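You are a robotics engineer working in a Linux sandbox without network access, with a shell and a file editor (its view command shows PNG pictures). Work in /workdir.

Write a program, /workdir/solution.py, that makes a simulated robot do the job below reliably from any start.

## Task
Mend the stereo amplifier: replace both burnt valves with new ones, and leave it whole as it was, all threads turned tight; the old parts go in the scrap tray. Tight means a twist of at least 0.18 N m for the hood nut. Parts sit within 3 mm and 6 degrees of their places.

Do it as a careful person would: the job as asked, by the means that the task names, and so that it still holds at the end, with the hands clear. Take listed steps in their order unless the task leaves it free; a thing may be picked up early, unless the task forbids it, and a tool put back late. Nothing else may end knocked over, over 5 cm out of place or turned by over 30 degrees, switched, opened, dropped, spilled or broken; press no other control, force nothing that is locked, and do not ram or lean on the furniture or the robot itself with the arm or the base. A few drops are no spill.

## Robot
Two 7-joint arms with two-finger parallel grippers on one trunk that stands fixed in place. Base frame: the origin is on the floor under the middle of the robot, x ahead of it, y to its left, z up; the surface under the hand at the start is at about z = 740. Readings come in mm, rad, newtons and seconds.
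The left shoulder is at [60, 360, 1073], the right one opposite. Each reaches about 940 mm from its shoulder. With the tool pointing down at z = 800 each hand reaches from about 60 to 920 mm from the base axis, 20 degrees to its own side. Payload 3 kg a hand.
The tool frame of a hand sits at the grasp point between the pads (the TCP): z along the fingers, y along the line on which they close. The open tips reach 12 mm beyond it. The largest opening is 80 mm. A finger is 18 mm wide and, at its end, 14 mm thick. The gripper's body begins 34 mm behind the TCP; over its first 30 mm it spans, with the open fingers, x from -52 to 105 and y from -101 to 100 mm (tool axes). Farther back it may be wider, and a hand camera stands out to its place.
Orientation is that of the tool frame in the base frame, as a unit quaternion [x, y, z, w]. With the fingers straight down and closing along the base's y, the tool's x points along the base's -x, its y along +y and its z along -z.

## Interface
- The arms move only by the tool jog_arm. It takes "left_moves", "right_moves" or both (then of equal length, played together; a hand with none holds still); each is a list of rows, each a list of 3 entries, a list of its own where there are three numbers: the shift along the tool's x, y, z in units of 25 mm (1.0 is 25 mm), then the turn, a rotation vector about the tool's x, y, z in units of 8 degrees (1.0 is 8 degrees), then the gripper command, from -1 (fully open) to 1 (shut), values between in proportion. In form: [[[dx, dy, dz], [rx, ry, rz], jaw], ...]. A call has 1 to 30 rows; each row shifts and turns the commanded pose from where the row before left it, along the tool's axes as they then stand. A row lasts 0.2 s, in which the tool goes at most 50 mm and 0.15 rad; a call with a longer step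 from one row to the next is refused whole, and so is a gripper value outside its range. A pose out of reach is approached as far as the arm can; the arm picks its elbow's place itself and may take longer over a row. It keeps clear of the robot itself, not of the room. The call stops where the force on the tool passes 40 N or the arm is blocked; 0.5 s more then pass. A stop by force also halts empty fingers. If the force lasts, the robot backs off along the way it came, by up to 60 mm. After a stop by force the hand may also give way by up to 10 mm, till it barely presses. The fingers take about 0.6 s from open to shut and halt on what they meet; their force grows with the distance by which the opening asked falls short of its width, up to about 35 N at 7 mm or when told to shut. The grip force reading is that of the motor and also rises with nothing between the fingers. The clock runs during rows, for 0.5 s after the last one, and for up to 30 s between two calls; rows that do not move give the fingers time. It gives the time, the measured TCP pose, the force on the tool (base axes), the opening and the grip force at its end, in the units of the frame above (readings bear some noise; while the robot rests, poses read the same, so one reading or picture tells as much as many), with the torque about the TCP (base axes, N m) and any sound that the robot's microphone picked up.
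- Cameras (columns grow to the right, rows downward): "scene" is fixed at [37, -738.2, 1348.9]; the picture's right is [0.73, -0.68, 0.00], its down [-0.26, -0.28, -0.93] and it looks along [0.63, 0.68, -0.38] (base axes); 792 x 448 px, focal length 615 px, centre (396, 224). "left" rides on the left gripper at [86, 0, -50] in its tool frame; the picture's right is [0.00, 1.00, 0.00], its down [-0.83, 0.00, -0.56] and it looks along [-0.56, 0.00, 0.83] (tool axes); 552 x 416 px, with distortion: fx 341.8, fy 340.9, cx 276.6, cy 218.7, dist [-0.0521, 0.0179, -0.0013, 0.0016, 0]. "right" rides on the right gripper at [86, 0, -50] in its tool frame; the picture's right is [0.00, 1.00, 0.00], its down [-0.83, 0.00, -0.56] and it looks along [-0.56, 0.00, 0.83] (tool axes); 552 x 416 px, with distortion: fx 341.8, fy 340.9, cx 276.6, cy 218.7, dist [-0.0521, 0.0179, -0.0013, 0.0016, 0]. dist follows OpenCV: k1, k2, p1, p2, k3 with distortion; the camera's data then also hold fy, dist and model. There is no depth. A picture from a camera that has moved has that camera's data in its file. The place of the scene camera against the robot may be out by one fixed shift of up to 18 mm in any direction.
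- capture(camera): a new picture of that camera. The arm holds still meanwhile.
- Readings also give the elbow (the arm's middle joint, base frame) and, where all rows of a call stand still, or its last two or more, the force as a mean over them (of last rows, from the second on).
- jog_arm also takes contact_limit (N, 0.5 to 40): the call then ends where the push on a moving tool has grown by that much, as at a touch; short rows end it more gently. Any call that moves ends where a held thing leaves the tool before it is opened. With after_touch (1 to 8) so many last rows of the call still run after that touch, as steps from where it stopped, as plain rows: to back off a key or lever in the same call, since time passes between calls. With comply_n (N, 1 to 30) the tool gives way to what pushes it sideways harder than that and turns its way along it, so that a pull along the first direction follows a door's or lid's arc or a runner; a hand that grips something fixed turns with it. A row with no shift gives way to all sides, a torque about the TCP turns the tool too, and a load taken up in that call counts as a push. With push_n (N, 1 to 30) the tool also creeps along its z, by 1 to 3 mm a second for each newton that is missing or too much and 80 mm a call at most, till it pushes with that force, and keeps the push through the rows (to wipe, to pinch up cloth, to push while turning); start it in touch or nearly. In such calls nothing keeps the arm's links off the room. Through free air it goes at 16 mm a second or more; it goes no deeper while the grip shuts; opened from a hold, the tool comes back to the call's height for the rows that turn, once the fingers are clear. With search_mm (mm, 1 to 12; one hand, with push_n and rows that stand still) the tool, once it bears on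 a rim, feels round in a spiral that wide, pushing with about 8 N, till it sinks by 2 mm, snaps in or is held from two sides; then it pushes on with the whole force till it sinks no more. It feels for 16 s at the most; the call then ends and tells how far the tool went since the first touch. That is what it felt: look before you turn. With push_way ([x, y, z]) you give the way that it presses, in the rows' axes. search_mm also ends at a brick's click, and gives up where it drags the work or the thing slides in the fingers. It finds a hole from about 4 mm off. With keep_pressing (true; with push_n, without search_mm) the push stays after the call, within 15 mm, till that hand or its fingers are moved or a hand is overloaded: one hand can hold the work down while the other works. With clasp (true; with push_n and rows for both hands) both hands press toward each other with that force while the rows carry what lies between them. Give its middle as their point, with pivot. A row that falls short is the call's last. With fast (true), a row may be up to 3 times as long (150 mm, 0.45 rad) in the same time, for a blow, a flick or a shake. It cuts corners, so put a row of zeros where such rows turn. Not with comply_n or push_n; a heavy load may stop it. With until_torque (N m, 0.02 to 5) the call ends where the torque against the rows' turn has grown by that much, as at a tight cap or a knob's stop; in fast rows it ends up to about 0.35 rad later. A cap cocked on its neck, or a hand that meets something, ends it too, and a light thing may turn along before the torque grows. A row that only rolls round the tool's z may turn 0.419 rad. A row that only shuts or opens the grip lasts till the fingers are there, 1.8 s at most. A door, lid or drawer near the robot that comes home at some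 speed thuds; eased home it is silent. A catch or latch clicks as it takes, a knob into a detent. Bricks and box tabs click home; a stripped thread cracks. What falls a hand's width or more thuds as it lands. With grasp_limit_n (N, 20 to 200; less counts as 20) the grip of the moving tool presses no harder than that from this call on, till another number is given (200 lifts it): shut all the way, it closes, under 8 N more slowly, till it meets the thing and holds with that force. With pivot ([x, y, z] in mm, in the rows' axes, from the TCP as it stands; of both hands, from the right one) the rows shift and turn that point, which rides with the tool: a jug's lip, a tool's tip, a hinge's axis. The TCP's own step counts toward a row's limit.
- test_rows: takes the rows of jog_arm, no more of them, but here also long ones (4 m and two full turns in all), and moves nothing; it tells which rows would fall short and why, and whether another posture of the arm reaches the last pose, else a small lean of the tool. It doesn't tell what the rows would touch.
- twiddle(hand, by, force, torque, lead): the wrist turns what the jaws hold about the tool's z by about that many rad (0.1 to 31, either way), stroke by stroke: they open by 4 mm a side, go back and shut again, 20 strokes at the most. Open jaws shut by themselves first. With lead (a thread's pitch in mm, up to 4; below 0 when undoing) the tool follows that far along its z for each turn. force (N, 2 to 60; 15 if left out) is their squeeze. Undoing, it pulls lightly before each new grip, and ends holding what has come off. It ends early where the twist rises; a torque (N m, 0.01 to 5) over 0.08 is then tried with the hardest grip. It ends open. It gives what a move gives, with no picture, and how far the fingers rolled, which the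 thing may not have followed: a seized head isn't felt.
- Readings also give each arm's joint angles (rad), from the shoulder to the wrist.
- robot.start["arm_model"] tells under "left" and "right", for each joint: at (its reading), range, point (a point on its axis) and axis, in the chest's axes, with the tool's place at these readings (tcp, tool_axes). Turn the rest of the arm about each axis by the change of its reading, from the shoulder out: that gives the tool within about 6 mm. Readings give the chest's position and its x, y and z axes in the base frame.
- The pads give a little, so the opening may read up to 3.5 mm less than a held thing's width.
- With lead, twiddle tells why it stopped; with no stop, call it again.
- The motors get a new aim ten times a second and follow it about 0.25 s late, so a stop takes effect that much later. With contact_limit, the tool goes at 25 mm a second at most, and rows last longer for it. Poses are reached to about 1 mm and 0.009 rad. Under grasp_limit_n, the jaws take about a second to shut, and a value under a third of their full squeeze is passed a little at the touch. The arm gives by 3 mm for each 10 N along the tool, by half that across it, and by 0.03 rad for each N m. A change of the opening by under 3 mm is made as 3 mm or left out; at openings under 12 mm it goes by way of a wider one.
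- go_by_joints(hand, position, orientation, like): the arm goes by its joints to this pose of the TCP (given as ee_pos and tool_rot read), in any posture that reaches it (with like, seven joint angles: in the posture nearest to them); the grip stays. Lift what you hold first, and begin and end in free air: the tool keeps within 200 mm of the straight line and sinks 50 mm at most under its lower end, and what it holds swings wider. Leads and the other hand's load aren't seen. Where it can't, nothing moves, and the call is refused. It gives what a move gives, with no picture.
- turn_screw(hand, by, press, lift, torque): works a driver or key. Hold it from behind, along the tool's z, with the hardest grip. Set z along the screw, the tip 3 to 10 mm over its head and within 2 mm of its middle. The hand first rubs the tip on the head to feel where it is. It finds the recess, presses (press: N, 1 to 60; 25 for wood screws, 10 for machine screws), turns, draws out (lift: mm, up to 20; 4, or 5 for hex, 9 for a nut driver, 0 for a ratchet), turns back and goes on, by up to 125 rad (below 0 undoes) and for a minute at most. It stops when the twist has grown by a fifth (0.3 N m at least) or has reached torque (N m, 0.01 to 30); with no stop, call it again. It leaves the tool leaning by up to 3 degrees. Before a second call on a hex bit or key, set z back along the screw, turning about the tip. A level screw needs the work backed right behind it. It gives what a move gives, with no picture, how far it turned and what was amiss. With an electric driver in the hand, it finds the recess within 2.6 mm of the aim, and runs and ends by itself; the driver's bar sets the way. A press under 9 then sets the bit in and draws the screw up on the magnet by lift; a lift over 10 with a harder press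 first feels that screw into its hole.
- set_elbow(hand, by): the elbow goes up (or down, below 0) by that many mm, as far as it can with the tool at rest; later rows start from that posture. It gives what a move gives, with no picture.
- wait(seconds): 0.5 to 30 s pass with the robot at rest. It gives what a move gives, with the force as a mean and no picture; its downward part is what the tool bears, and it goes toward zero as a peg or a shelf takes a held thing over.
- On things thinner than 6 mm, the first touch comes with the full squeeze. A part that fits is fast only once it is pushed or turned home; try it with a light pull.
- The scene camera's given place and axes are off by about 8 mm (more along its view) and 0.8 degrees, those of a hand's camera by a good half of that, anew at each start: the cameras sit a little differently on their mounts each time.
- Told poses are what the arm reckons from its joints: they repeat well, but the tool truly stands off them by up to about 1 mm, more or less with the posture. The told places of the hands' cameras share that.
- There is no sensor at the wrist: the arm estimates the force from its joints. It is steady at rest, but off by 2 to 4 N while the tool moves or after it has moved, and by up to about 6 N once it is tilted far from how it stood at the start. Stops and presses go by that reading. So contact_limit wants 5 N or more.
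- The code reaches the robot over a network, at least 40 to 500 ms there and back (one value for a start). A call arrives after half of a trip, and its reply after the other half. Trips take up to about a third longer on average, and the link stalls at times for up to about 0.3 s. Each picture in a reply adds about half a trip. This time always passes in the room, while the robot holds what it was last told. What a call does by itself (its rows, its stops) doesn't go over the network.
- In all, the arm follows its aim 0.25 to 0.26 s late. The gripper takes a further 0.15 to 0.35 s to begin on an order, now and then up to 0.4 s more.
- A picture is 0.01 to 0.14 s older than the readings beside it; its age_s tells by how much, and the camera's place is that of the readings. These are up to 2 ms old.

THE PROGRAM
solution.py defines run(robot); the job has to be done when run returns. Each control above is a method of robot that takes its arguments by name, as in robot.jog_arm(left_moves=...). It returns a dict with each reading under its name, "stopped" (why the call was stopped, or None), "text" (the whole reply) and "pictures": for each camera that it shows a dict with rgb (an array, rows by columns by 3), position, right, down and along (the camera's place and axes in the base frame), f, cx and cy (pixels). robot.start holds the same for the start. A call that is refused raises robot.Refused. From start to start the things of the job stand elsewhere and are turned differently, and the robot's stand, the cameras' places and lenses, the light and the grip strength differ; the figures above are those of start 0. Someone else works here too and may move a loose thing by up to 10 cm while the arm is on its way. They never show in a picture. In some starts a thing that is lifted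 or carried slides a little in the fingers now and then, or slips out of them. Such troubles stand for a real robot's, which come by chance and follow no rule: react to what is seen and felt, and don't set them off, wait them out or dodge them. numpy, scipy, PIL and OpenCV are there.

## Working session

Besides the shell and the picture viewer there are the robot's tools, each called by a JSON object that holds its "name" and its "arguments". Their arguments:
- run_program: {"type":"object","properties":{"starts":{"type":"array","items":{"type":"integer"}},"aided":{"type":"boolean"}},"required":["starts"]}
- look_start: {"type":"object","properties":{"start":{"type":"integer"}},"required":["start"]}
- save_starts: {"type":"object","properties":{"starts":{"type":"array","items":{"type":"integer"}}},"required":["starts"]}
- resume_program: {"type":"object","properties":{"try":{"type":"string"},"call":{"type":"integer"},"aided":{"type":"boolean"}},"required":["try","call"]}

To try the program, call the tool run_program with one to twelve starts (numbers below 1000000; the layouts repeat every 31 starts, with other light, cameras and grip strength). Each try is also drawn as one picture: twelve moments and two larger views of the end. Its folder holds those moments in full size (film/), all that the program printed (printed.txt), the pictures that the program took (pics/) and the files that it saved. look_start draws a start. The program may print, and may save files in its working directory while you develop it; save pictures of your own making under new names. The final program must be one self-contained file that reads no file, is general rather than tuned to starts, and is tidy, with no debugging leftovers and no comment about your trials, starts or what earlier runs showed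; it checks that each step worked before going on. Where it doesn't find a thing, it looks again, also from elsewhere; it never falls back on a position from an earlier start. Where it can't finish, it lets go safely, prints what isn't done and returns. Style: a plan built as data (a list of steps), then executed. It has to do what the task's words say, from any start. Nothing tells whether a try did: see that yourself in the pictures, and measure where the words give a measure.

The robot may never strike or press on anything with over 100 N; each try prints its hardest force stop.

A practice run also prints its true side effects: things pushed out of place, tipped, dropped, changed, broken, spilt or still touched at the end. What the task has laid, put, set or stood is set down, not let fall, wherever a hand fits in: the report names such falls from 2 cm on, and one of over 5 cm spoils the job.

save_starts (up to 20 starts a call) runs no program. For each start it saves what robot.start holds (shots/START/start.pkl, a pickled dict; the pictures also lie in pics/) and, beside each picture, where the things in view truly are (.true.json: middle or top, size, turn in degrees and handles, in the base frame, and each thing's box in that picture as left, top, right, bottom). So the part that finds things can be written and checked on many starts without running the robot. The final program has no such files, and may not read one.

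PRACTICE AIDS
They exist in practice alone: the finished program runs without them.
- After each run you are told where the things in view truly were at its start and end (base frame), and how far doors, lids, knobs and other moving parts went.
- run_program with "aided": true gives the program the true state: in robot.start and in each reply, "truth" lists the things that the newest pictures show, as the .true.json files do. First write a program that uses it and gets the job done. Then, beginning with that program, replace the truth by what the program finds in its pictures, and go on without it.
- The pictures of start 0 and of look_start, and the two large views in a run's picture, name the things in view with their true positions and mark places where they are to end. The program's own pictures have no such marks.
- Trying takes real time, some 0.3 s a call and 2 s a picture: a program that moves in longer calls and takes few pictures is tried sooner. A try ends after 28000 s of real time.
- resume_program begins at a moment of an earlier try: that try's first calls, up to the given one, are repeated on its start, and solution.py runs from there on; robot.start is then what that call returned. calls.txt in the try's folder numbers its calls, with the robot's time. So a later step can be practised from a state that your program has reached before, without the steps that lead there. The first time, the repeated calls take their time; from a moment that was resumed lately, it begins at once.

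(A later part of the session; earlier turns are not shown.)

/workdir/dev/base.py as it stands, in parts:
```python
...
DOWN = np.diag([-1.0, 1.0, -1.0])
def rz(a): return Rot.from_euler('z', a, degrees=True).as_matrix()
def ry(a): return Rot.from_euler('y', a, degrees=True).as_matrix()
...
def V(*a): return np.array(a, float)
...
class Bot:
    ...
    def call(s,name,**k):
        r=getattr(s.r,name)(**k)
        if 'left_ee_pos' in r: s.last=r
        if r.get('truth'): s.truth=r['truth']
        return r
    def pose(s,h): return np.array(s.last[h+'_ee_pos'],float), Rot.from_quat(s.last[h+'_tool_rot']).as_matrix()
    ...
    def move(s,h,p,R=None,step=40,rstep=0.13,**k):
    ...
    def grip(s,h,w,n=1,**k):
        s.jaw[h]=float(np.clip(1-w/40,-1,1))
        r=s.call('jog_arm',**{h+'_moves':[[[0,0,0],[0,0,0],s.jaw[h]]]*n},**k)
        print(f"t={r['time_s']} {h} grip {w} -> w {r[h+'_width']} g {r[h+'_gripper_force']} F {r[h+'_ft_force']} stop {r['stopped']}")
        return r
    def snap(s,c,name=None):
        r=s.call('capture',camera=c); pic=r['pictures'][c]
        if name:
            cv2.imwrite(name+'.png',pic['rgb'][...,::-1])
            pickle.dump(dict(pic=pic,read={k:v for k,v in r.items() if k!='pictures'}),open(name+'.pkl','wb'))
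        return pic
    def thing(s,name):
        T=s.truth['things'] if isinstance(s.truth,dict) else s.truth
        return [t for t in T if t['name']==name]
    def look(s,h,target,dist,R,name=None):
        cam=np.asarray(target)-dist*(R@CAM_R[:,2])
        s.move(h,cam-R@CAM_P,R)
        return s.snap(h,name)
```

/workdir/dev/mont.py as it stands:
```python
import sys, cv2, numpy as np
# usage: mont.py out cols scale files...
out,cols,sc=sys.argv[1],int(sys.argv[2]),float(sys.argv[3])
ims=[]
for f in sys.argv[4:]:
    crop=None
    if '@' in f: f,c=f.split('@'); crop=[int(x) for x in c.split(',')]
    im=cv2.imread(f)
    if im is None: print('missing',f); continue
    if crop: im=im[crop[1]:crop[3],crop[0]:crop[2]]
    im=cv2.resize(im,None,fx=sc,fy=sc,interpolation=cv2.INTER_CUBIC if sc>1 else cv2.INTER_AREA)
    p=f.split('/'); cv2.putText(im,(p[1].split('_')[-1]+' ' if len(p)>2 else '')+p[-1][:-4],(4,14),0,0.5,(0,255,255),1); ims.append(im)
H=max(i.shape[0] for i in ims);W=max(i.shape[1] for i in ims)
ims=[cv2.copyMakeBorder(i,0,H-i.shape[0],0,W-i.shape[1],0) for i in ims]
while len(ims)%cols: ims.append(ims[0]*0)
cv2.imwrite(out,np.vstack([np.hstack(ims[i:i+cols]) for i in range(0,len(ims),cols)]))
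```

View /workdir/v/a.png

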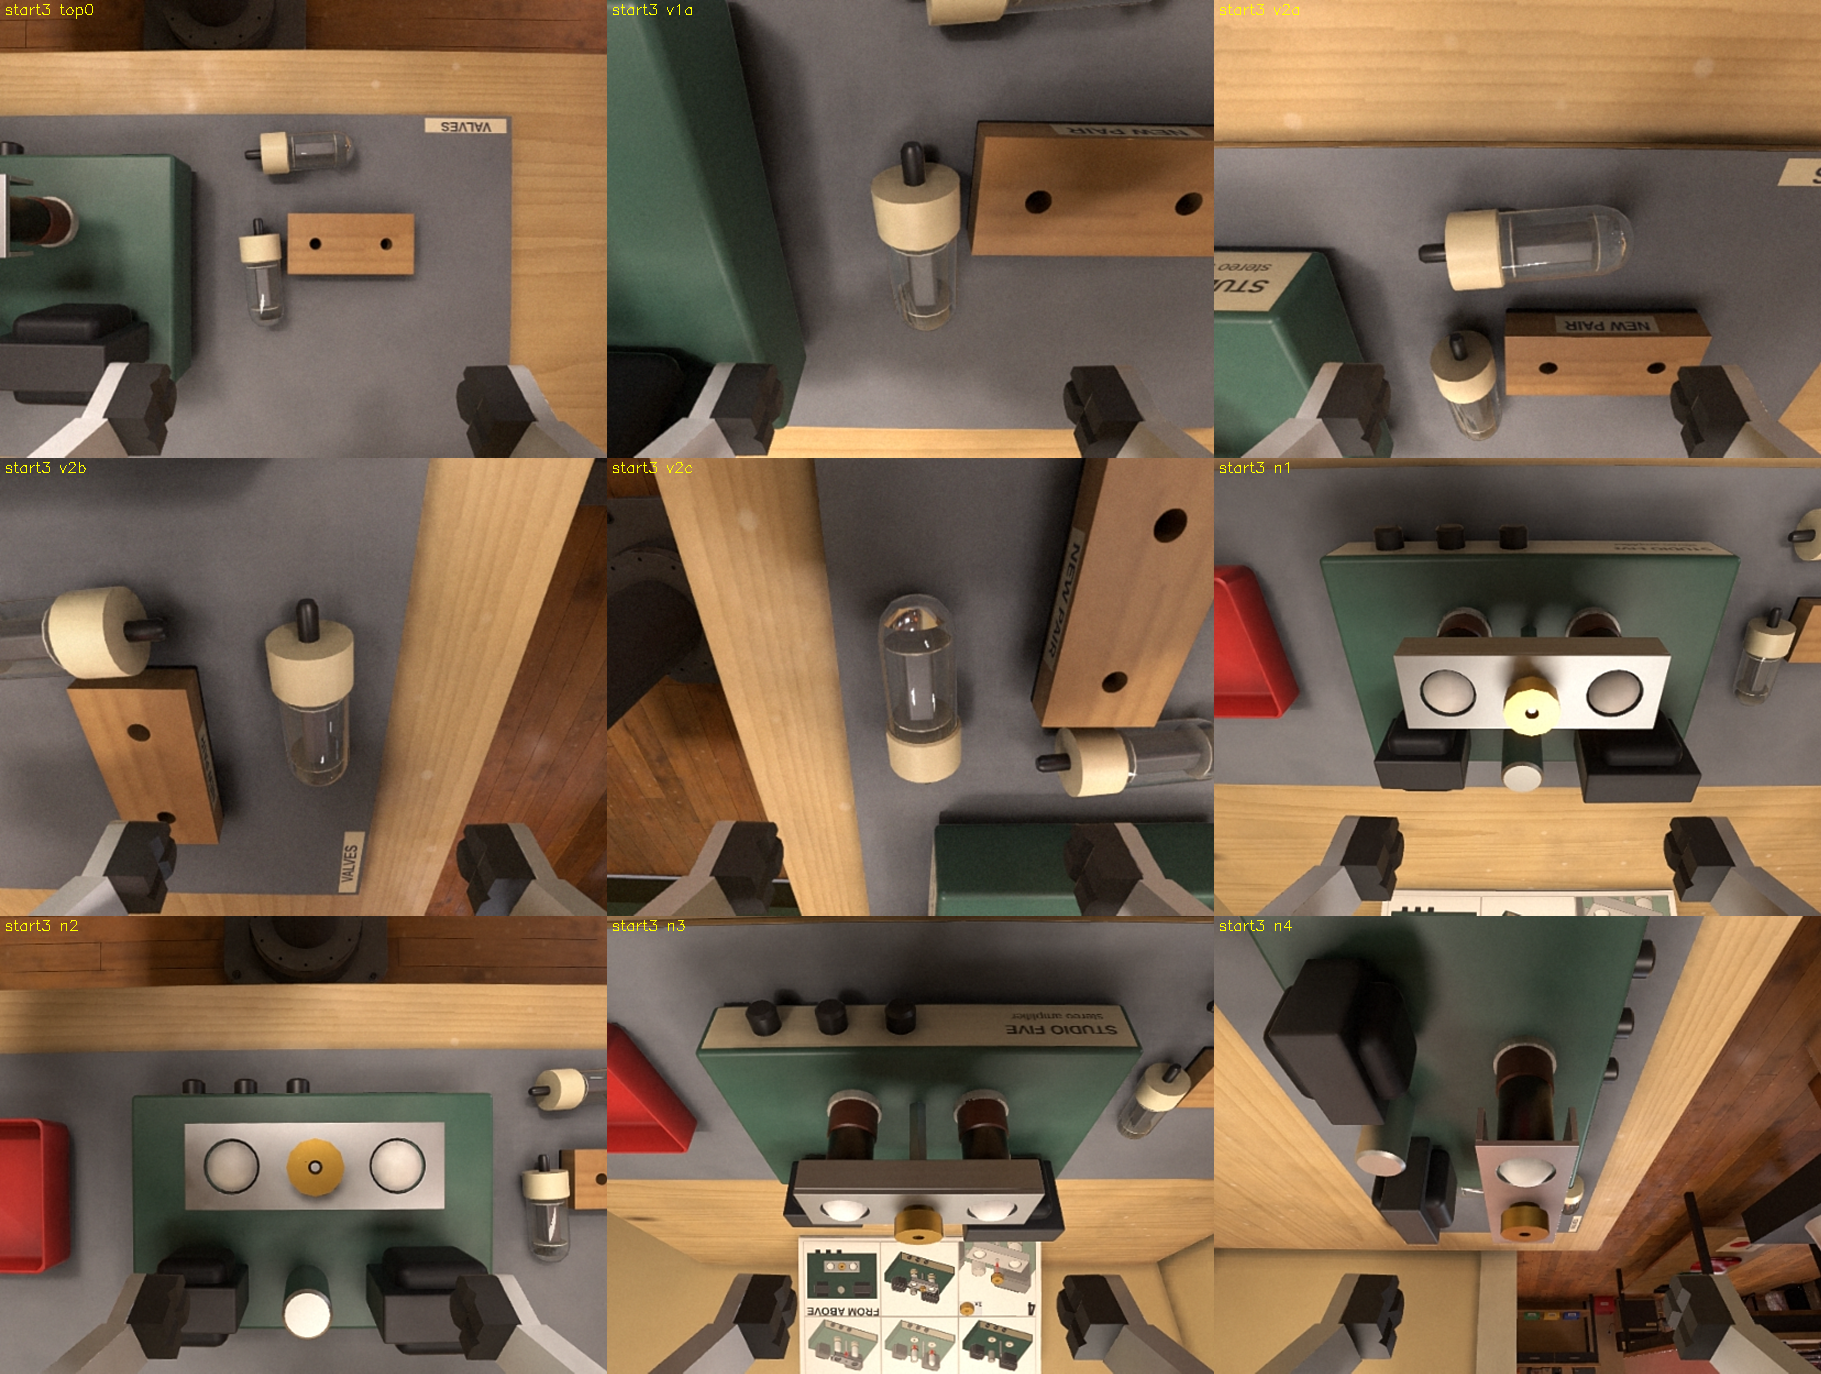

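```bash
cd /workdir; cat > dev/e2.py <<'EOF'
def run(robot):
    b=Bot(robot)
    nut=V(604,2,881)
    R=rz(0)@DOWN
    b.move('left',V(500,380,1100),DOWN)
    b.move('right',nut+V(0,0,70),R)
    b.grip('right',38,3)
    b.snap('right','a0')
    b.move('right',nut+V(0,0,7.5),R,step=15,contact_limit=8)
    b.move('right',nut+V(0,0,7.5),R)
    b.snap('right','a1'); b.snap('scene','a1s')
    print(b.thing('hood nut'))
    for i in range(8):
        r=b.call('twiddle',hand='right',by=-6.28,force=25,lead=-1.0)
        print('\n'.join(l for l in r['text'].split('\n') if not l.startswith(('left','chest'))))
        print([k for k in r if not k.startswith(('left','right','chest'))])
        b.snap('right',f'b{i}')
        print(b.thing('hood nut'))
        if r['right_width']<28: break
EOF
cat dev/base.py dev/e2.py > solution.py
```

```text
(no output)
```

{"name": "run_program", "arguments": {"starts": [3], "aided": true}}

```text
start 3: the program ran to its end; ended at 210 s after 20 calls; force stops 0; side effects: va nut is still touched; picture: runs/004_start3/film.png
truly, at the start (base frame, mm): valve hood middle [604.0, 2.0, 862.0], turned -90.0 degrees; new valve middle [545.0, 222.0, 764.0], turned 95.0 degrees; new valve middle [642.0, 192.0, 764.0], turned 5.0 degrees; hood nut middle [604.0, 2.0, 881.0], turned -90.0 degrees; burnt valve middle [604.0, 44.0, 834.0], turned -90.0 degrees; burnt valve middle [604.0, -40.0, 834.0], turned -90.0 degrees; scrap top [629.0, -278.0, 752.0], turned -90.0 degrees; scrap tray middle [629.0, -278.0, 765.0], turned -90.0 degrees; valve holder middle [619.0, 262.0, 758.0], turned -90.0 degrees; stereo amplifier middle [632.0, 2.0, 817.0], turned -90.0 degrees; kit board middle [659.0, 2.0, 744.0], turned -90.0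 degrees
truly, at the end (base frame, mm): valve hood middle [604.0, 2.0, 862.0], turned -90.0 degrees; new valve middle [548.0, 222.0, 764.0], turned 15.0 degrees; new valve middle [643.0, 184.0, 764.0], turned -80.0 degrees; hood nut middle [604.0, 2.0, 892.0], turned -86.0 degrees; burnt valve middle [604.0, 44.0, 834.0], turned -90.0 degrees; burnt valve middle [604.0, -40.0, 834.0], turned -90.0 degrees; scrap top [629.0, -278.0, 752.0], turned -90.0 degrees; stereo amplifier middle [632.0, 2.0, 817.0], turned -90.0 degrees; kit board middle [659.0, 2.0, 744.0], turned -90.0 degrees; valve holder middle [619.0, 262.0, 758.0], turned -90.0 degrees; teal mailer right front ear middle [527.0, 52.0, 601.0], turned to -0.0 degrees (shut 90.0, open 0.0); scrap tray middle [629.0, -278.0, 765.0], turned -90.0 degrees; teal mailer front wall middle [526.0, 187.0, 601.0], turned to 0.0 degrees (shut 90.0, open 0.0); kit board middle [669.0, -213.0, 604.0], turned -90.0 degrees; teal mailer left front ear middle [527.0, 322.0, 601.0], turned to -0.0 degrees (shut 90.0, open 0.0)
truly, parts that move: teal mailer right front ear turns from 90 (shut) to 0 (open) degrees: -0 at the start, -0 to -0 on the way, -0 at the end; teal mailer front wall turns from 90 (shut) to 0 (open) degrees: 0 at the start, 0 to 0 on the way, 0 at the end; teal mailer left front ear turns from 90 (shut) to 0 (open) degrees: -0 at the start, -0 to -0 on the way, -0 at the end
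, 16.0], 'yaw': -90.0, 'tilt': 0, 'foot_top_z': [875.0, 891.0]}]
time_s: 106.0
right_ee_pos: [604.5, 1.9, 890.3]
right_tool_rot: [1.0, 0.0, -0.008, 0.011]
right_ft_force: [-0.1, -1.6, 0.0]
right_mean force: [-0.11, -1.66, 0.0]
right_wrist_torque: [0.28, 0.16, 0.11]
right_width: 41.4
right_gripper_force: 0.0
right_joint angles: [0.021, 0.66, 0.651, 1.756, -0.497, 0.925, -2.251]
right_elbow: [303.9, -305.2, 1283.2]
fingers rolled: -6.283
strokes: 3
['stopped', 'text', 'time_s', 'fingers rolled', 'strokes', 'truth', 'pictures']
[{'name': 'hood nut', 'centre': [604.0, 2.0, 884.0], 'size': [27.0, 27.0, 16.0], 'yaw': -89.0, 'tilt': 0, 'foot_top_z': [876.0, 892.0]}]
time_s: 141.2
right_ee_pos: [604.6, 2.0, 891.4]
right_tool_rot: [1.0, -0.001, -0.007, 0.014]
right_ft_force: [0.2, 0.0, 0.0]
right_mean force: [0.2, 0.03, -0.01]
right_wrist_torque: [0.05, 0.21, 0.24]
right_width: 41.4
right_gripper_force: 0.1
right_joint angles: [0.037, 0.651, 0.634, 1.756, -0.487, 0.923, -2.255]
right_elbow: [301.9, -302.2, 1284.1]
fingers rolled: -6.283
strokes: 3
['stopped', 'text', 'time_s', 'fingers rolled', 'strokes', 'truth', 'pictures']
[{'name': 'hood nut', 'centre': [604.0, 2.0, 885.0], 'size': [27.0, 27.0, 16.0], 'yaw': -89.0, 'tilt': 0, 'foot_top_z': [877.0, 893.0]}]
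time_s: 176.5
right_ee_pos: [604.6, 2.2, 892.3]
right_tool_rot: [1.0, -0.003, -0.007, 0.015]
right_ft_force: [0.2, 0.7, 0.7]
right_mean force: [0.26, 0.67, 0.65]
right_wrist_torque: [0.03, 0.19, 0.21]
right_width: 41.4
right_gripper_force: 0.2
right_joint angles: [0.045, 0.646, 0.625, 1.756, -0.478, 0.925, -2.253]
right_elbow: [301.1, -301.0, 1285.2]
fingers rolled: -6.283
strokes: 3
['stopped', 'text', 'time_s', 'fingers rolled', 'strokes', 'truth', 'pictures']
[{'name': 'hood nut', 'centre': [604.0, 2.0, 886.0], 'size': [27.0, 27.0, 16.0], 'yaw': -88.0, 'tilt': 0, 'foot_top_z': [878.0, 894.0]}]
time_s: 209.3
right_ee_pos: [604.7, 2.2, 898.5]
right_tool_rot: [1.0, -0.004, -0.007, 0.018]
right_ft_force: [-1.5, 1.1, 0.2]
right_wrist_torque: [-0.17, 0.02, 0.06]
right_width: 26.3
right_gripper_force: 26.2
right_joint angles: [0.051, 0.635, 0.621, 1.751, -0.469, 0.941, -2.257]
right_elbow: [299.1, -300.2, 1288.1]
fingers rolled: -6.283
strokes: 3
stopped: it has come off its thread and is still held
['stopped', 'text', 'time_s', 'fingers rolled', 'strokes', 'truth', 'pictures']
[{'name': 'hood nut', 'centre': [604.0, 2.0, 892.0], 'size': [27.0, 27.0, 16.0], 'yaw': -86.0, 'tilt': 1, 'foot_top_z': [884.0, 900.0]}]
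```

```bash
cd /workdir; head -48 runs/004_start3/printed.txt | cut -c1-220; cat runs/004_start3/calls.txt | tail -14; D=runs/004_start3;  python3 dev/mont.py v/a.png 3 1 $D/a0.png $D/a1.png $D/b5.png
```

```text
t=1.6 left move to [ 500.  380. 1100.] err [-0.5 -0.2 -0.7] rot [-0.11 -0.23  0.  ] F [0.6, 0.2, -1.7] T [0.08, 0.0, -0.09] w 79.9 g 0.0 stop None []
t=3.8 right move to [604.   2. 951.] err [-0.1  0.6  0.7] rot [-0.23  0.    0.  ] F [0.3, 0.0, -0.5] T [0.0, 0.24, 0.14] w 79.9 g 0.0 stop None []
t=5.5 right grip 38 -> w 38.5 g 0.0 F [0.3, -0.4, -0.5] stop None
t=8.8 right move to [604.    2.  888.5] err [0.9 0.1 1.2] rot [-0.11  0.    0.11] F [-0.5, 0.0, 0.4] T [0.11, 0.02, 0.18] w 38.5 g 0.2 stop None []
t=9.7 right move to [604.    2.  888.5] err [-0.9  0.1 -0.4] rot [-0.11  0.    0.11] F [-0.1, 0.6, 0.8] T [-0.02, 0.05, 0.19] w 38.5 g 0.2 stop None []
[{'name': 'hood nut', 'centre': [604.0, 2.0, 881.0], 'size': [27.0, 27.0, 16.0], 'yaw': -90.0, 'tilt': 0, 'foot_top_z': [873.0, 889.0]}]
time_s: 35.6
right_ee_pos: [604.2, 2.0, 888.4]
right_tool_rot: [1.0, -0.006, -0.003, -0.001]
right_ft_force: [0.2, 0.0, 0.4]
right_mean force: [0.08, -0.04, 0.41]
right_wrist_torque: [0.06, 0.13, 0.04]
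right_width: 41.4
right_gripper_force: 0.0
right_joint angles: [-0.042, 0.679, 0.716, 1.775, -0.548, 0.901, -2.213]
right_elbow: [309.2, -316.1, 1280.1]
fingers rolled: -6.283
strokes: 3
['stopped', 'text', 'time_s', 'fingers rolled', 'strokes', 'truth', 'pictures']
[{'name': 'hood nut', 'centre': [604.0, 2.0, 882.0], 'size': [27.0, 27.0, 16.0], 'yaw': -90.0, 'tilt': 0, 'foot_top_z': [874.0, 890.0]}]
time_s: 70.5
right_ee_pos: [604.0, 1.9, 889.4]
right_tool_rot: [1.0, -0.004, -0.009, 0.003]
right_ft_force: [-0.4, -0.4, 0.3]
right_mean force: [-0.44, -0.44, 0.26]
right_wrist_torque: [0.17, 0.03, 0.07]
right_width: 41.4
right_gripper_force: 0.0
right_joint angles: [-0.007, 0.667, 0.679, 1.765, -0.508, 0.913, -2.241]
right_elbow: [305.9, -310.0, 1281.0]
fingers rolled: -6.283
strokes: 3
['stopped', 'text', 'time_s', 'fingers rolled', 'strokes', 'truth', 'pictures']
[{'name': 'hood nut', 'centre': [604.0, 2.0, 883.0], 'size': [27.0, 27.0, 16.0], 'yaw': -90.0, 'tilt': 0, 'foot_top_z': [875.0, 891.0]}]
time_s: 106.0
right_ee_pos: [604.5, 1.9, 890.3]
right_tool_rot: [1.0, 0.0, -0.008, 0.011]
right_ft_force: [-0.1, -1.6, 0.0]
right_mean force: [-0.11, -1.66, 0.0]
right_wrist_torque: [0.28, 0.16, 0.11]
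right_width: 41.4
right_gripper_force: 0.0
right_joint angles: [0.021, 0.66, 0.651, 1.756, -0.497, 0.925, -2.251]
right_elbow: [303.9, -305.2, 1283.2]
fingers rolled: -6.283
strokes: 3
['stopped', 'text', 'time_s', 'fingers rolled', 'strokes', 'truth', 'pictures']
[{'name': 'hood nut', 'centre': [604.0, 2.0, 884.0], 'size': [27.0, 27.0, 16.0], 'yaw': -89.0, 'tilt': 0, 'foot_top_z': [876.0, 892.0]}]
7 9.8 s capture
8 10.1 s capture
9 35.6 s twiddle
10 35.8 s capture
11 70.5 s twiddle
12 70.7 s capture
13 106.0 s twiddle
14 106.2 s capture
15 141.2 s twiddle
16 141.3 s capture
17 176.5 s twiddle
18 176.7 s capture
19 209.3 s twiddle
20 209.4 s capture
```

View /workdir/v/a.png

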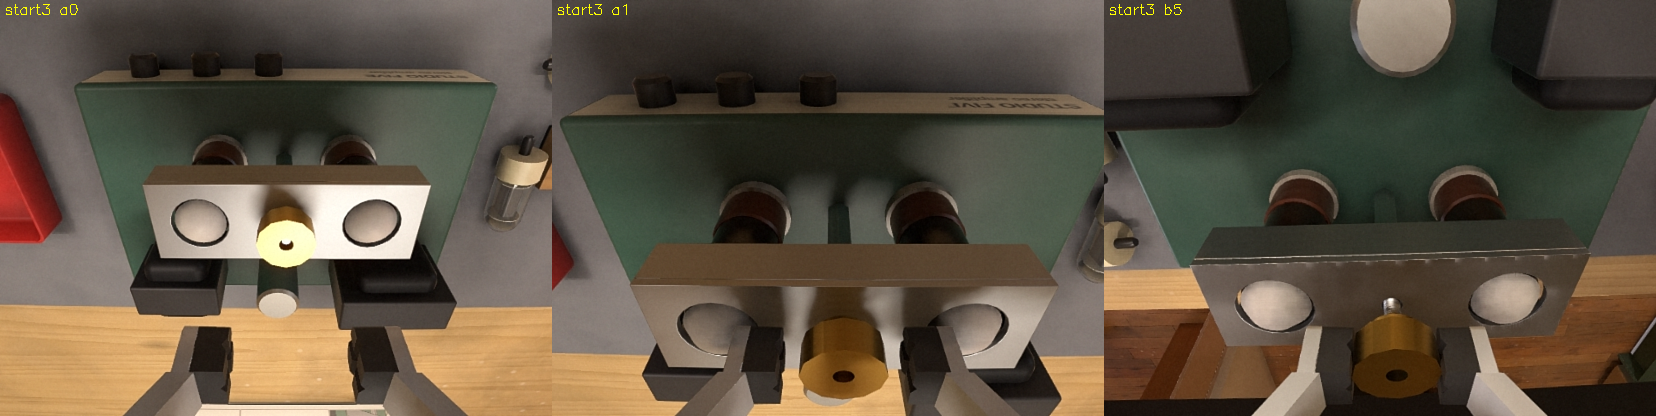

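```bash
cd /workdir; cat > dev/e3.py <<'EOF'
def run(robot):
    b=Bot(robot); h='right'
    b.jaw[h]=1.0
    p,R=b.pose(h)
    b.move(h,p+V(0,0,40),R,step=10)
    b.snap(h,'c0')
    b.move(h,V(604,2,960),DOWN,rstep=0.14)
    b.move(h,V(760,-300,860),DOWN)
    b.move(h,V(740,-350,775),DOWN)
    b.move(h,V(740,-350,755),DOWN,step=3,contact_limit=5)
    b.snap(h,'c1');print(b.thing('hood nut'))
    b.grip(h,45,3)
    b.move(h,V(740,-350,860),DOWN)
    b.snap(h,'c2');print(b.thing('hood nut'))
    b.grip(h,62,1)
    R=rz(90)@DOWN
    b.move(h,V(604,2,950),DOWN)
    b.look(h,V(604,2,873),150,DOWN@ry(20),'c3')
    b.move(h,V(604,2,930),R)
    b.move(h,V(604,2,866),R,step=10,contact_limit=8)
    b.snap(h,'c4')
    b.grip(h,0,3)
    b.move(h,V(604,2,920),R,step=5)
    b.snap(h,'c5');print(b.thing('valve hood'),b.thing('burnt valve'))
    b.move(h,V(604,-200,920),R)
    b.move(h,V(470,-290,850),R)
    b.snap(h,'c6');b.snap('scene','c6s')
    b.move(h,V(485,-290,775),R)
    b.move(h,V(485,-290,745),R,step=3,contact_limit=5)
    b.grip(h,62,3)
    b.move(h,V(485,-290,900),R)
    b.snap(h,'c7');print(b.thing('valve hood'))
    b.move(h,V(604,-40,950),DOWN)
    b.snap(h,'c8')
    b.grip(h,50,2)
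    b.move(h,V(604,-40,856),DOWN,step=15,contact_limit=8)
    b.snap(h,'c9')
    b.grip(h,0,3)
    for i in range(10):
        b.move(h,V(604,-40,858+2*i),DOWN,step=1)
    b.snap(h,'c10');print(b.thing('burnt valve'),b.thing('stereo amplifier'))
    b.move(h,V(604,-40,910),DOWN,step=10)
    b.snap(h,'c11');print(b.thing('burnt valve'),b.thing('stereo amplifier'))
EOF
cat dev/base.py dev/e3.py > solution.py
```

```text
(no output)
```

{"name": "resume_program", "arguments": {"try": "004_start3", "call": 20, "aided": true}}

```text
start 3: the program ran to its end; ended at 315 s after 48 calls; force stops 8, the hardest at 42 N; side effects: none; picture: runs/005_start3/film.png
truly, at the start (base frame, mm): valve hood middle [604.0, 2.0, 862.0], turned -90.0 degrees; new valve middle [545.0, 222.0, 764.0], turned 95.0 degrees; new valve middle [642.0, 192.0, 764.0], turned 5.0 degrees; hood nut middle [604.0, 2.0, 881.0], turned -90.0 degrees; burnt valve middle [604.0, 44.0, 834.0], turned -90.0 degrees; burnt valve middle [604.0, -40.0, 834.0], turned -90.0 degrees; scrap top [629.0, -278.0, 752.0], turned -90.0 degrees; scrap tray middle [629.0, -278.0, 765.0], turned -90.0 degrees; valve holder middle [619.0, 262.0, 758.0], turned -90.0 degrees; stereo amplifier middle [632.0, 2.0, 817.0], turned -90.0 degrees; kit board middle [659.0, 2.0, 744.0], turned -90.0 degrees
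truly, at the end (base frame, mm): valve hood middle [485.0, -289.0, 750.0], turned -90.0 degrees; new valve middle [548.0, 222.0, 764.0], turned 15.0 degrees; new valve middle [643.0, 184.0, 764.0], turned -80.0 degrees; hood nut middle [740.0, -350.0, 756.0], turned 95.0 degrees; burnt valve middle [604.0, 44.0, 834.0], turned -90.0 degrees; burnt valve middle [602.0, -40.0, 836.0], turned -91.0 degrees; scrap top [629.0, -278.0, 752.0], turned -90.0 degrees; stereo amplifier middle [632.0, 2.0, 817.0], turned -90.0 degrees; kit board middle [659.0, 2.0, 744.0], turned -90.0 degrees; scrap tray middle [629.0, -278.0, 765.0], turned -90.0 degrees; teal mailer right front ear middle [527.0, 52.0, 601.0], turned to -0.0 degrees (shut 90.0, open 0.0); valve holder middle [619.0, 262.0, 758.0], turned -90.0 degrees; kit board middle [669.0, -213.0, 604.0], turned -90.0 degrees; teal mailer front wall middle [526.0, 187.0, 601.0], turned to 0.0 degrees (shut 90.0, open 0.0)
truly, parts that move: teal mailer right front ear turns from 90 (shut) to 0 (open) degrees: -0 at the start, -0 to -0 on the way, -0 at the end; teal mailer front wall turns from 90 (shut) to 0 (open) degrees: 0 at the start, 0 to 0 on the way, 0 at the end; teal mailer left front ear turns from 90 (shut) to 0 (open) degrees: -0 at the start, -0 to -0 on the way, -0 at the end
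] err [ 8.2  1.3 24.3] rot [ 0.69 -1.26 -0.23] F [-0.6, -0.3, 7.7] T [0.06, 0.04, 0.2] w 0.0 g 0.1 stop stopped in row 24 (right hand): the force on the tool passed its limit at 41 N (the readings are from after the stop); the commanded pose is now the measured one []
t=296.9 right move to [604. -40. 868.] err [ 7.6  1.6 22.3] rot [ 0.46 -1.26 -0.11] F [-1.0, 0.8, 7.9] T [-0.13, 0.03, 0.19] w 0.0 g 0.1 stop stopped in row 24 (right hand): the force on the tool passed its limit at 41 N (the readings are from after the stop); the commanded pose is now the measured one []
t=302.0 right move to [604. -40. 870.] err [ 6.4  1.5 20.6] rot [ 0.23 -1.03  0.23] F [-1.6, 0.5, 6.9] T [-0.04, 0.03, 0.11] w 0.0 g 0.4 stop stopped in row 22 (right hand): the force on the tool passed its limit at 40 N (the readings are from after the stop); the commanded pose is now the measured one []
t=306.7 right move to [604. -40. 872.] err [ 5.9  1.6 18.2] rot [ 0.23 -0.92  0.11] F [3.4, -0.7, 36.0] T [0.06, 0.19, 0.11] w 0.0 g 0.1 stop None []
t=308.1 right move to [604. -40. 874.] err [ 6.6  1.6 16.5] rot [ 0.23 -1.03  0.11] F [-1.1, 0.3, 8.8] T [-0.03, 0.11, 0.13] w 0.0 g 0.1 stop stopped in row 4 (right hand): the force on the tool passed its limit at 42 N (the readings are from after the stop); the commanded pose is now the measured one []
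t=312.1 right move to [604. -40. 876.] err [ 4.8  1.6 14.4] rot [ 0.34 -0.69 -0.11] F [4.8, 0.5, 30.5] T [0.08, 0.28, 0.12] w 0.0 g 0.1 stop None []
[{'name': 'burnt valve', 'centre': [604.0, 44.0, 834.0], 'size': [32.0, 32.0, 88.0], 'yaw': -90.0, 'tilt': 0, 'foot_top_z': [790.0, 878.0]}, {'name': 'burnt valve', 'centre': [602.0, -40.0, 834.0], 'size': [32.0, 32.0, 88.0], 'yaw': -91.0, 'tilt': 3, 'foot_top_z': [789.0, 879.0]}] [{'name': 'stereo amplifier', 'centre': [632.0, 2.0, 817.0], 'size': [260.0, 183.0, 138.0], 'yaw': -90.0, 'tilt': 0, 'foot_top_z': [748.0, 886.0]}]
t=314.4 right move to [604. -40. 910.] err [ -4.8  -1.4 -13.9] rot [ 0.11  0.57 -0.11] F [0.5, 0.1, -0.6] T [0.19, 0.35, 0.04] w 0.0 g 0.1 stop None []
[{'name': 'burnt valve', 'centre': [604.0, 44.0, 834.0], 'size': [32.0, 32.0, 88.0], 'yaw': -90.0, 'tilt': 0, 'foot_top_z': [790.0, 878.0]}, {'name': 'burnt valve', 'centre': [602.0, -40.0, 836.0], 'size': [32.0, 32.0, 88.0], 'yaw': -91.0, 'tilt': 3, 'foot_top_z': [791.0, 881.0]}] [{'name': 'stereo amplifier', 'centre': [632.0, 2.0, 817.0], 'size': [260.0, 183.0, 138.0], 'yaw': -90.0, 'tilt': 0, 'foot_top_z': [748.0, 886.0]}]
```

```bash
cd /workdir; cut -c1-260 runs/005_start3/printed.txt | head -38;  D=runs/005_start3;  python3 dev/mont.py v/a.png 3 1 $D/c0.png $D/c2.png $D/c3.png $D/c4.png $D/c5.png $D/c7.png $D/c8.png $D/c9.png $D/c11.png
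```

```text
t=210.9 right move to [604.5   2.2 938.4] err [ 0.1 -0.4  0.1] rot [ 0.11 -0.   -0.  ] F [-0.9, 0.5, -0.7] T [0.01, 0.09, 0.18] w 26.3 g 43.1 stop None []
t=216.4 right move to [604.   2. 960.] err [ 1.6  0.3 -0.3] rot [-0.46  0.    0.57] F [-1.2, 0.6, -0.5] T [-0.03, -0.04, 0.02] w 26.3 g 42.7 stop None []
t=219.6 right move to [ 760. -300.  860.] err [-1.6  0.8 -1.8] rot [ 0.34  0.   -0.34] F [-0.6, -0.4, -1.3] T [0.04, 0.03, 0.1] w 26.3 g 42.8 stop None []
t=221.1 right move to [ 740. -350.  775.] err [ 0.1 -0.6  0.3] rot [-0.11  0.11  0.  ] F [-0.9, -0.4, 0.2] T [0.06, 0.06, 0.05] w 26.3 g 43.0 stop None []
t=222.9 right move to [ 740. -350.  755.] err [0.1 0.2 8.1] rot [-0.11  0.11  0.  ] F [0.2, -0.7, 0.2] T [0.16, 0.08, 0.19] w 26.3 g 42.9 stop stopped in row 6 (right hand): the force on the tool changed by as much as was asked; the commanded pose now lies on 
[{'name': 'hood nut', 'centre': [740.0, -349.0, 756.0], 'size': [27.0, 27.0, 16.0], 'yaw': 95.0, 'tilt': 2, 'foot_top_z': [748.0, 765.0]}]
t=225.4 right grip 45 -> w 45.4 g 0.0 F [0.2, -0.7, -0.1] stop None
t=226.7 right move to [ 740. -350.  860.] err [-0.9 -1.2 -0.5] rot [ 0.34 -0.11  0.  ] F [-0.6, -0.8, -0.2] T [0.12, 0.01, 0.08] w 45.4 g 0.0 stop None []
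[{'name': 'hood nut', 'centre': [740.0, -350.0, 756.0], 'size': [27.0, 27.0, 16.0], 'yaw': 95.0, 'tilt': 0, 'foot_top_z': [748.0, 764.0]}]
t=228.2 right grip 62 -> w 62.3 g 0.0 F [-0.5, -0.3, -0.1] stop None
t=230.8 right move to [604.   2. 950.] err [-0.6 -0.2 -1.3] rot [-0.34  0.   -0.11] F [-0.4, -1.0, -1.0] T [0.22, 0.18, 0.17] w 62.3 g 0.0 stop None []
t=232.0 right move to [630.79   2.   941.99] err [0.71 0.4  0.81] rot [0.29 0.04 0.3 ] F [0.6, -0.5, -0.7] T [0.16, 0.25, 0.03] w 62.3 g 0.1 stop None []
t=235.6 right move to [604.   2. 930.] err [-0.3 -0.6 -0.1] rot [-0.16  0.    0.  ] F [0.1, 0.4, 1.8] T [0.08, 0.17, 0.04] w 62.3 g 0.0 stop None []
t=238.7 right move to [604.   2. 866.] err [-0.4  0.2  0.2] rot [-0.24  0.08 -0.16] F [-0.6, -0.2, 2.0] T [0.07, 0.0, 0.15] w 62.3 g 0.1 stop None []
t=241.1 right grip 0 -> w 43.9 g 44.7 F [-0.7, -0.3, 0.3] stop None
t=243.9 right move to [604.   2. 920.] err [-0.9  0.4 -0.2] rot [ 0.24 -0.08 -0.16] F [-0.9, 0.4, -1.7] T [0.06, 0.03, 0.04] w 43.9 g 43.5 stop None []
[{'name': 'valve hood', 'centre': [603.0, 2.0, 916.0], 'size': [132.0, 44.0, 21.0], 'yaw': -90.0, 'tilt': 0, 'foot_top_z': [905.0, 926.0]}] [{'name': 'burnt valve', 'centre': [604.0, 44.0, 834.0], 'size': [32.0, 32.0, 88.0], 'yaw': -90.0, 'tilt': 0, 'foot_top_
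t=246.0 right move to [ 604. -200.  920.] err [0.2 0.7 1.1] rot [-0.32  0.    0.16] F [-1.0, -0.5, -0.6] T [0.08, 0.04, 0.06] w 43.9 g 44.2 stop None []
t=247.6 right move to [ 470. -290.  850.] err [ 0.4 -0.3  0.7] rot [0.08 0.24 0.16] F [0.8, -0.1, 0.7] T [0.12, 0.19, 0.16] w 43.9 g 44.1 stop None []
t=249.1 right move to [ 485. -290.  775.] err [ 0.6 -0.7  0.4] rot [ 0.08 -0.08  0.  ] F [-0.1, -0.2, 0.1] T [0.15, 0.11, 0.06] w 43.9 g 43.7 stop None []
t=251.2 right move to [ 485. -290.  745.] err [-0.4  1.  15. ] rot [ 0.08 -0.08  0.  ] F [-1.1, 0.4, 1.8] T [0.03, 0.03, 0.27] w 43.9 g 44.5 stop stopped in row 7 (right hand): the force on the tool changed by as much as was asked; the commanded pose now lies 
t=252.7 right grip 62 -> w 61.9 g 0.0 F [-1.6, 0.3, 1.1] stop None
t=254.1 right move to [ 485. -290.  900.] err [-0.7 -0.2 -0.3] rot [ 0.08 -0.08  0.  ] F [-0.2, 0.0, -0.2] T [0.06, 0.11, 0.06] w 61.9 g 0.1 stop None []
[{'name': 'valve hood', 'centre': [485.0, -289.0, 750.0], 'size': [132.0, 44.0, 21.0], 'yaw': -90.0, 'tilt': 0, 'foot_top_z': [740.0, 761.0]}]
t=257.6 right move to [604. -40. 950.] err [ 0.5  0.8 -0.6] rot [-0.34  0.23 -0.34] F [-1.1, -0.4, 0.0] T [0.04, 0.04, 0.17] w 61.9 g 0.0 stop None []
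t=259.2 right grip 50 -> w 49.7 g 0.1 F [-1.4, -1.2, 0.5] stop None
t=262.3 right move to [604. -40. 856.] err [ 0.8  1.3 42. ] rot [ 0.    0.23 -0.11] F [-0.9, -0.3, 0.3] T [0.11, 0.06, 0.13] w 49.7 g 0.1 stop stopped in row 5 (right hand): the force on the tool changed by as much as was asked; the commanded pose now lies on 
t=264.7 right grip 0 -> w 0.0 g 33.9 F [-1.2, -1.5, 0.2] stop None
t=271.6 right move to [604. -40. 858.] err [ 3.7  1.7 32.3] rot [ 0.11 -0.92 -0.11] F [-1.2, -1.0, 5.2] T [-0.1, 0.11, 0.07] w 0.4 g 1.8 stop stopped in row 30 (right hand): the force on the tool passed its limit at 42 N (the readings are from after the stop);
t=276.5 right move to [604. -40. 860.] err [ 5.4  1.2 30. ] rot [ 0.46 -1.15 -0.23] F [-4.4, -2.1, 5.7] T [0.03, -0.15, 0.12] w 0.0 g 0.2 stop stopped in row 22 (right hand): the force on the tool passed its limit at 42 N (the readings are from after the stop)
t=281.4 right move to [604. -40. 862.] err [ 6.7  1.5 27.8] rot [ 0.34 -1.03  0.11] F [-0.3, -1.2, 7.4] T [-0.08, 0.17, 0.2] w 0.0 g 0.0 stop stopped in row 22 (right hand): the force on the tool passed its limit at 42 N (the readings are from after the stop);
t=286.3 right move to [604. -40. 864.] err [ 7.7  1.4 26.1] rot [ 0.34 -1.03  0.  ] F [-1.8, -0.7, 7.7] T [0.06, 0.02, 0.04] w 0.0 g 0.1 stop stopped in row 22 (right hand): the force on the tool passed its limit at 41 N (the readings are from after the stop);
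t=291.6 right move to [604. -40. 866.] err [ 8.2  1.3 24.3] rot [ 0.69 -1.26 -0.23] F [-0.6, -0.3, 7.7] T [0.06, 0.04, 0.2] w 0.0 g 0.1 stop stopped in row 24 (right hand): the force on the tool passed its limit at 41 N (the readings are from after the stop); 
t=296.9 right move to [604. -40. 868.] err [ 7.6  1.6 22.3] rot [ 0.46 -1.26 -0.11] F [-1.0, 0.8, 7.9] T [-0.13, 0.03, 0.19] w 0.0 g 0.1 stop stopped in row 24 (right hand): the force on the tool passed its limit at 41 N (the readings are from after the stop);
t=302.0 right move to [604. -40. 870.] err [ 6.4  1.5 20.6] rot [ 0.23 -1.03  0.23] F [-1.6, 0.5, 6.9] T [-0.04, 0.03, 0.11] w 0.0 g 0.4 stop stopped in row 22 (right hand): the force on the tool passed its limit at 40 N (the readings are from after the stop);
t=306.7 right move to [604. -40. 872.] err [ 5.9  1.6 18.2] rot [ 0.23 -0.92  0.11] F [3.4, -0.7, 36.0] T [0.06, 0.19, 0.11] w 0.0 g 0.1 stop None []
t=308.1 right move to [604. -40. 874.] err [ 6.6  1.6 16.5] rot [ 0.23 -1.03  0.11] F [-1.1, 0.3, 8.8] T [-0.03, 0.11, 0.13] w 0.0 g 0.1 stop stopped in row 4 (right hand): the force on the tool passed its limit at 42 N (the readings are from after the stop); 
t=312.1 right move to [604. -40. 876.] err [ 4.8  1.6 14.4] rot [ 0.34 -0.69 -0.11] F [4.8, 0.5, 30.5] T [0.08, 0.28, 0.12] w 0.0 g 0.1 stop None []
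```

View /workdir/v/a.png

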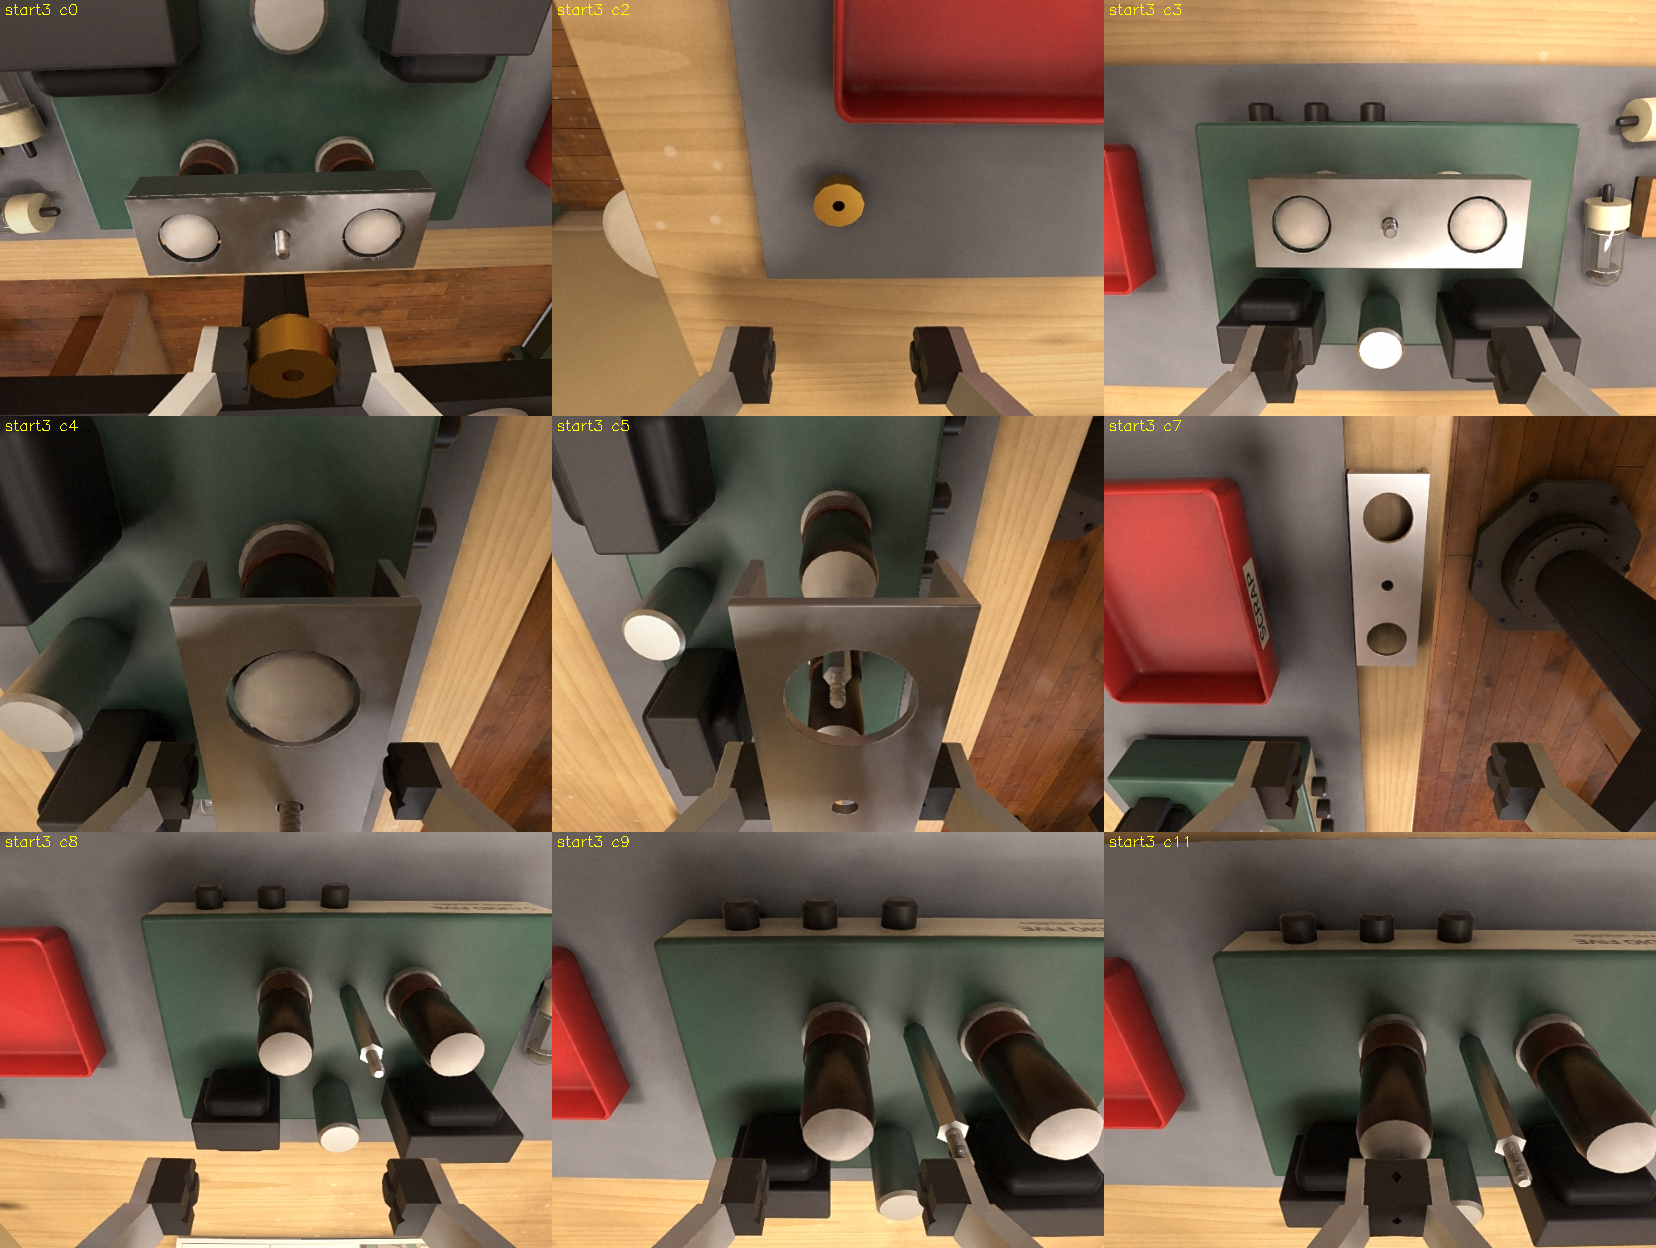

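```bash
cd /workdir; sed -n '44,56p' runs/005_start3/calls.txt; ls -l --time-style=full-iso runs/005_start3/{solution.py,c0.png,c11.png,film.png} runs/004_start3/{solution.py,a0.png,b5.png};  cat > dev/e4.py <<'EOF'
import time
def run(robot):
    b=Bot(robot); h='right'; t0=time.time()
    R=rz(90)@DOWN
    for k,y in enumerate((-40,44)):
        b.move(h,V(604,y,930),R)
        b.grip(h,46,1)
        r=b.move(h,V(604,y,858),R,step=15,contact_limit=8)
        if r['stopped']: return
        b.snap(h,f'd{k}0')
        b.grip(h,0,3)
        for i in range(6):
            b.move(h,V(604,y,860+2.5*i),R,step=1)
        b.snap(h,f'd{k}1');print(b.thing('burnt valve'),b.thing('stereo amplifier'))
        b.move(h,V(604,y,930 if k==0 else 975),R,step=10)
        b.snap(h,f'd{k}2');print(b.thing('burnt valve'))
        b.move(h,V(629,-278,975),R)
        # lay down: tool tilted 90 is not possible; try standing tilt
        Rt=DOWN@ry(-50)
        b.move(h,V(610,-278-35+70*k,860),Rt)
        b.snap(h,f'd{k}3');b.snap('scene',f'd{k}3s')
        b.move(h,V(610,-278-35+70*k,780),Rt,step=5,contact_limit=5)
        b.snap(h,f'd{k}4');b.snap('scene',f'd{k}4s');print(b.thing('burnt valve'))
        b.grip(h,46,4)
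        b.move(h,V(600,-278,930),Rt)
        b.snap(h,f'd{k}5');print(b.thing('burnt valve'))
    b.look(h,V(604,2,804),200,DOWN@ry(34),'e0')
    b.look(h,V(604,-40,804),160,DOWN,'e1')
    b.look(h,V(604,-40,804),130,DOWN@ry(-45),'e2')
    print('real',time.time()-t0)
EOF
cat dev/base.py dev/e4.py > solution.py
```

```text
44 248.0 s capture
45 249.1 s jog_arm
46 251.2 s jog_arm
47 252.7 s jog_arm
48 254.1 s jog_arm
49 254.3 s capture
50 257.6 s jog_arm
51 257.7 s capture
52 259.2 s jog_arm
53 262.3 s jog_arm
54 262.4 s capture
55 264.7 s jog_arm
56 271.6 s jog_arm
-rw-r--r-- 1 agent agent  301122 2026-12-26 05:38:49.649014130 +0000 runs/004_start3/a0.png
-rw-r--r-- 1 agent agent  292984 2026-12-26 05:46:08.685035118 +0000 runs/004_start3/b5.png
-rw-r--r-- 1 agent agent    3743 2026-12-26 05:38:39.341966172 +0000 runs/004_start3/solution.py
-rw-r--r-- 1 agent agent  304743 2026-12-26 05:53:07.593055145 +0000 runs/005_start3/c0.png
-rw-r--r-- 1 agent agent  293324 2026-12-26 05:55:43.045062576 +0000 runs/005_start3/c11.png
-rw-r--r-- 1 agent agent 1537068 1970-01-01 00:00:00.000000000 +0000 runs/005_start3/film.png
-rw-r--r-- 1 agent agent    4522 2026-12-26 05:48:19.684319648 +0000 runs/005_start3/solution.py
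```

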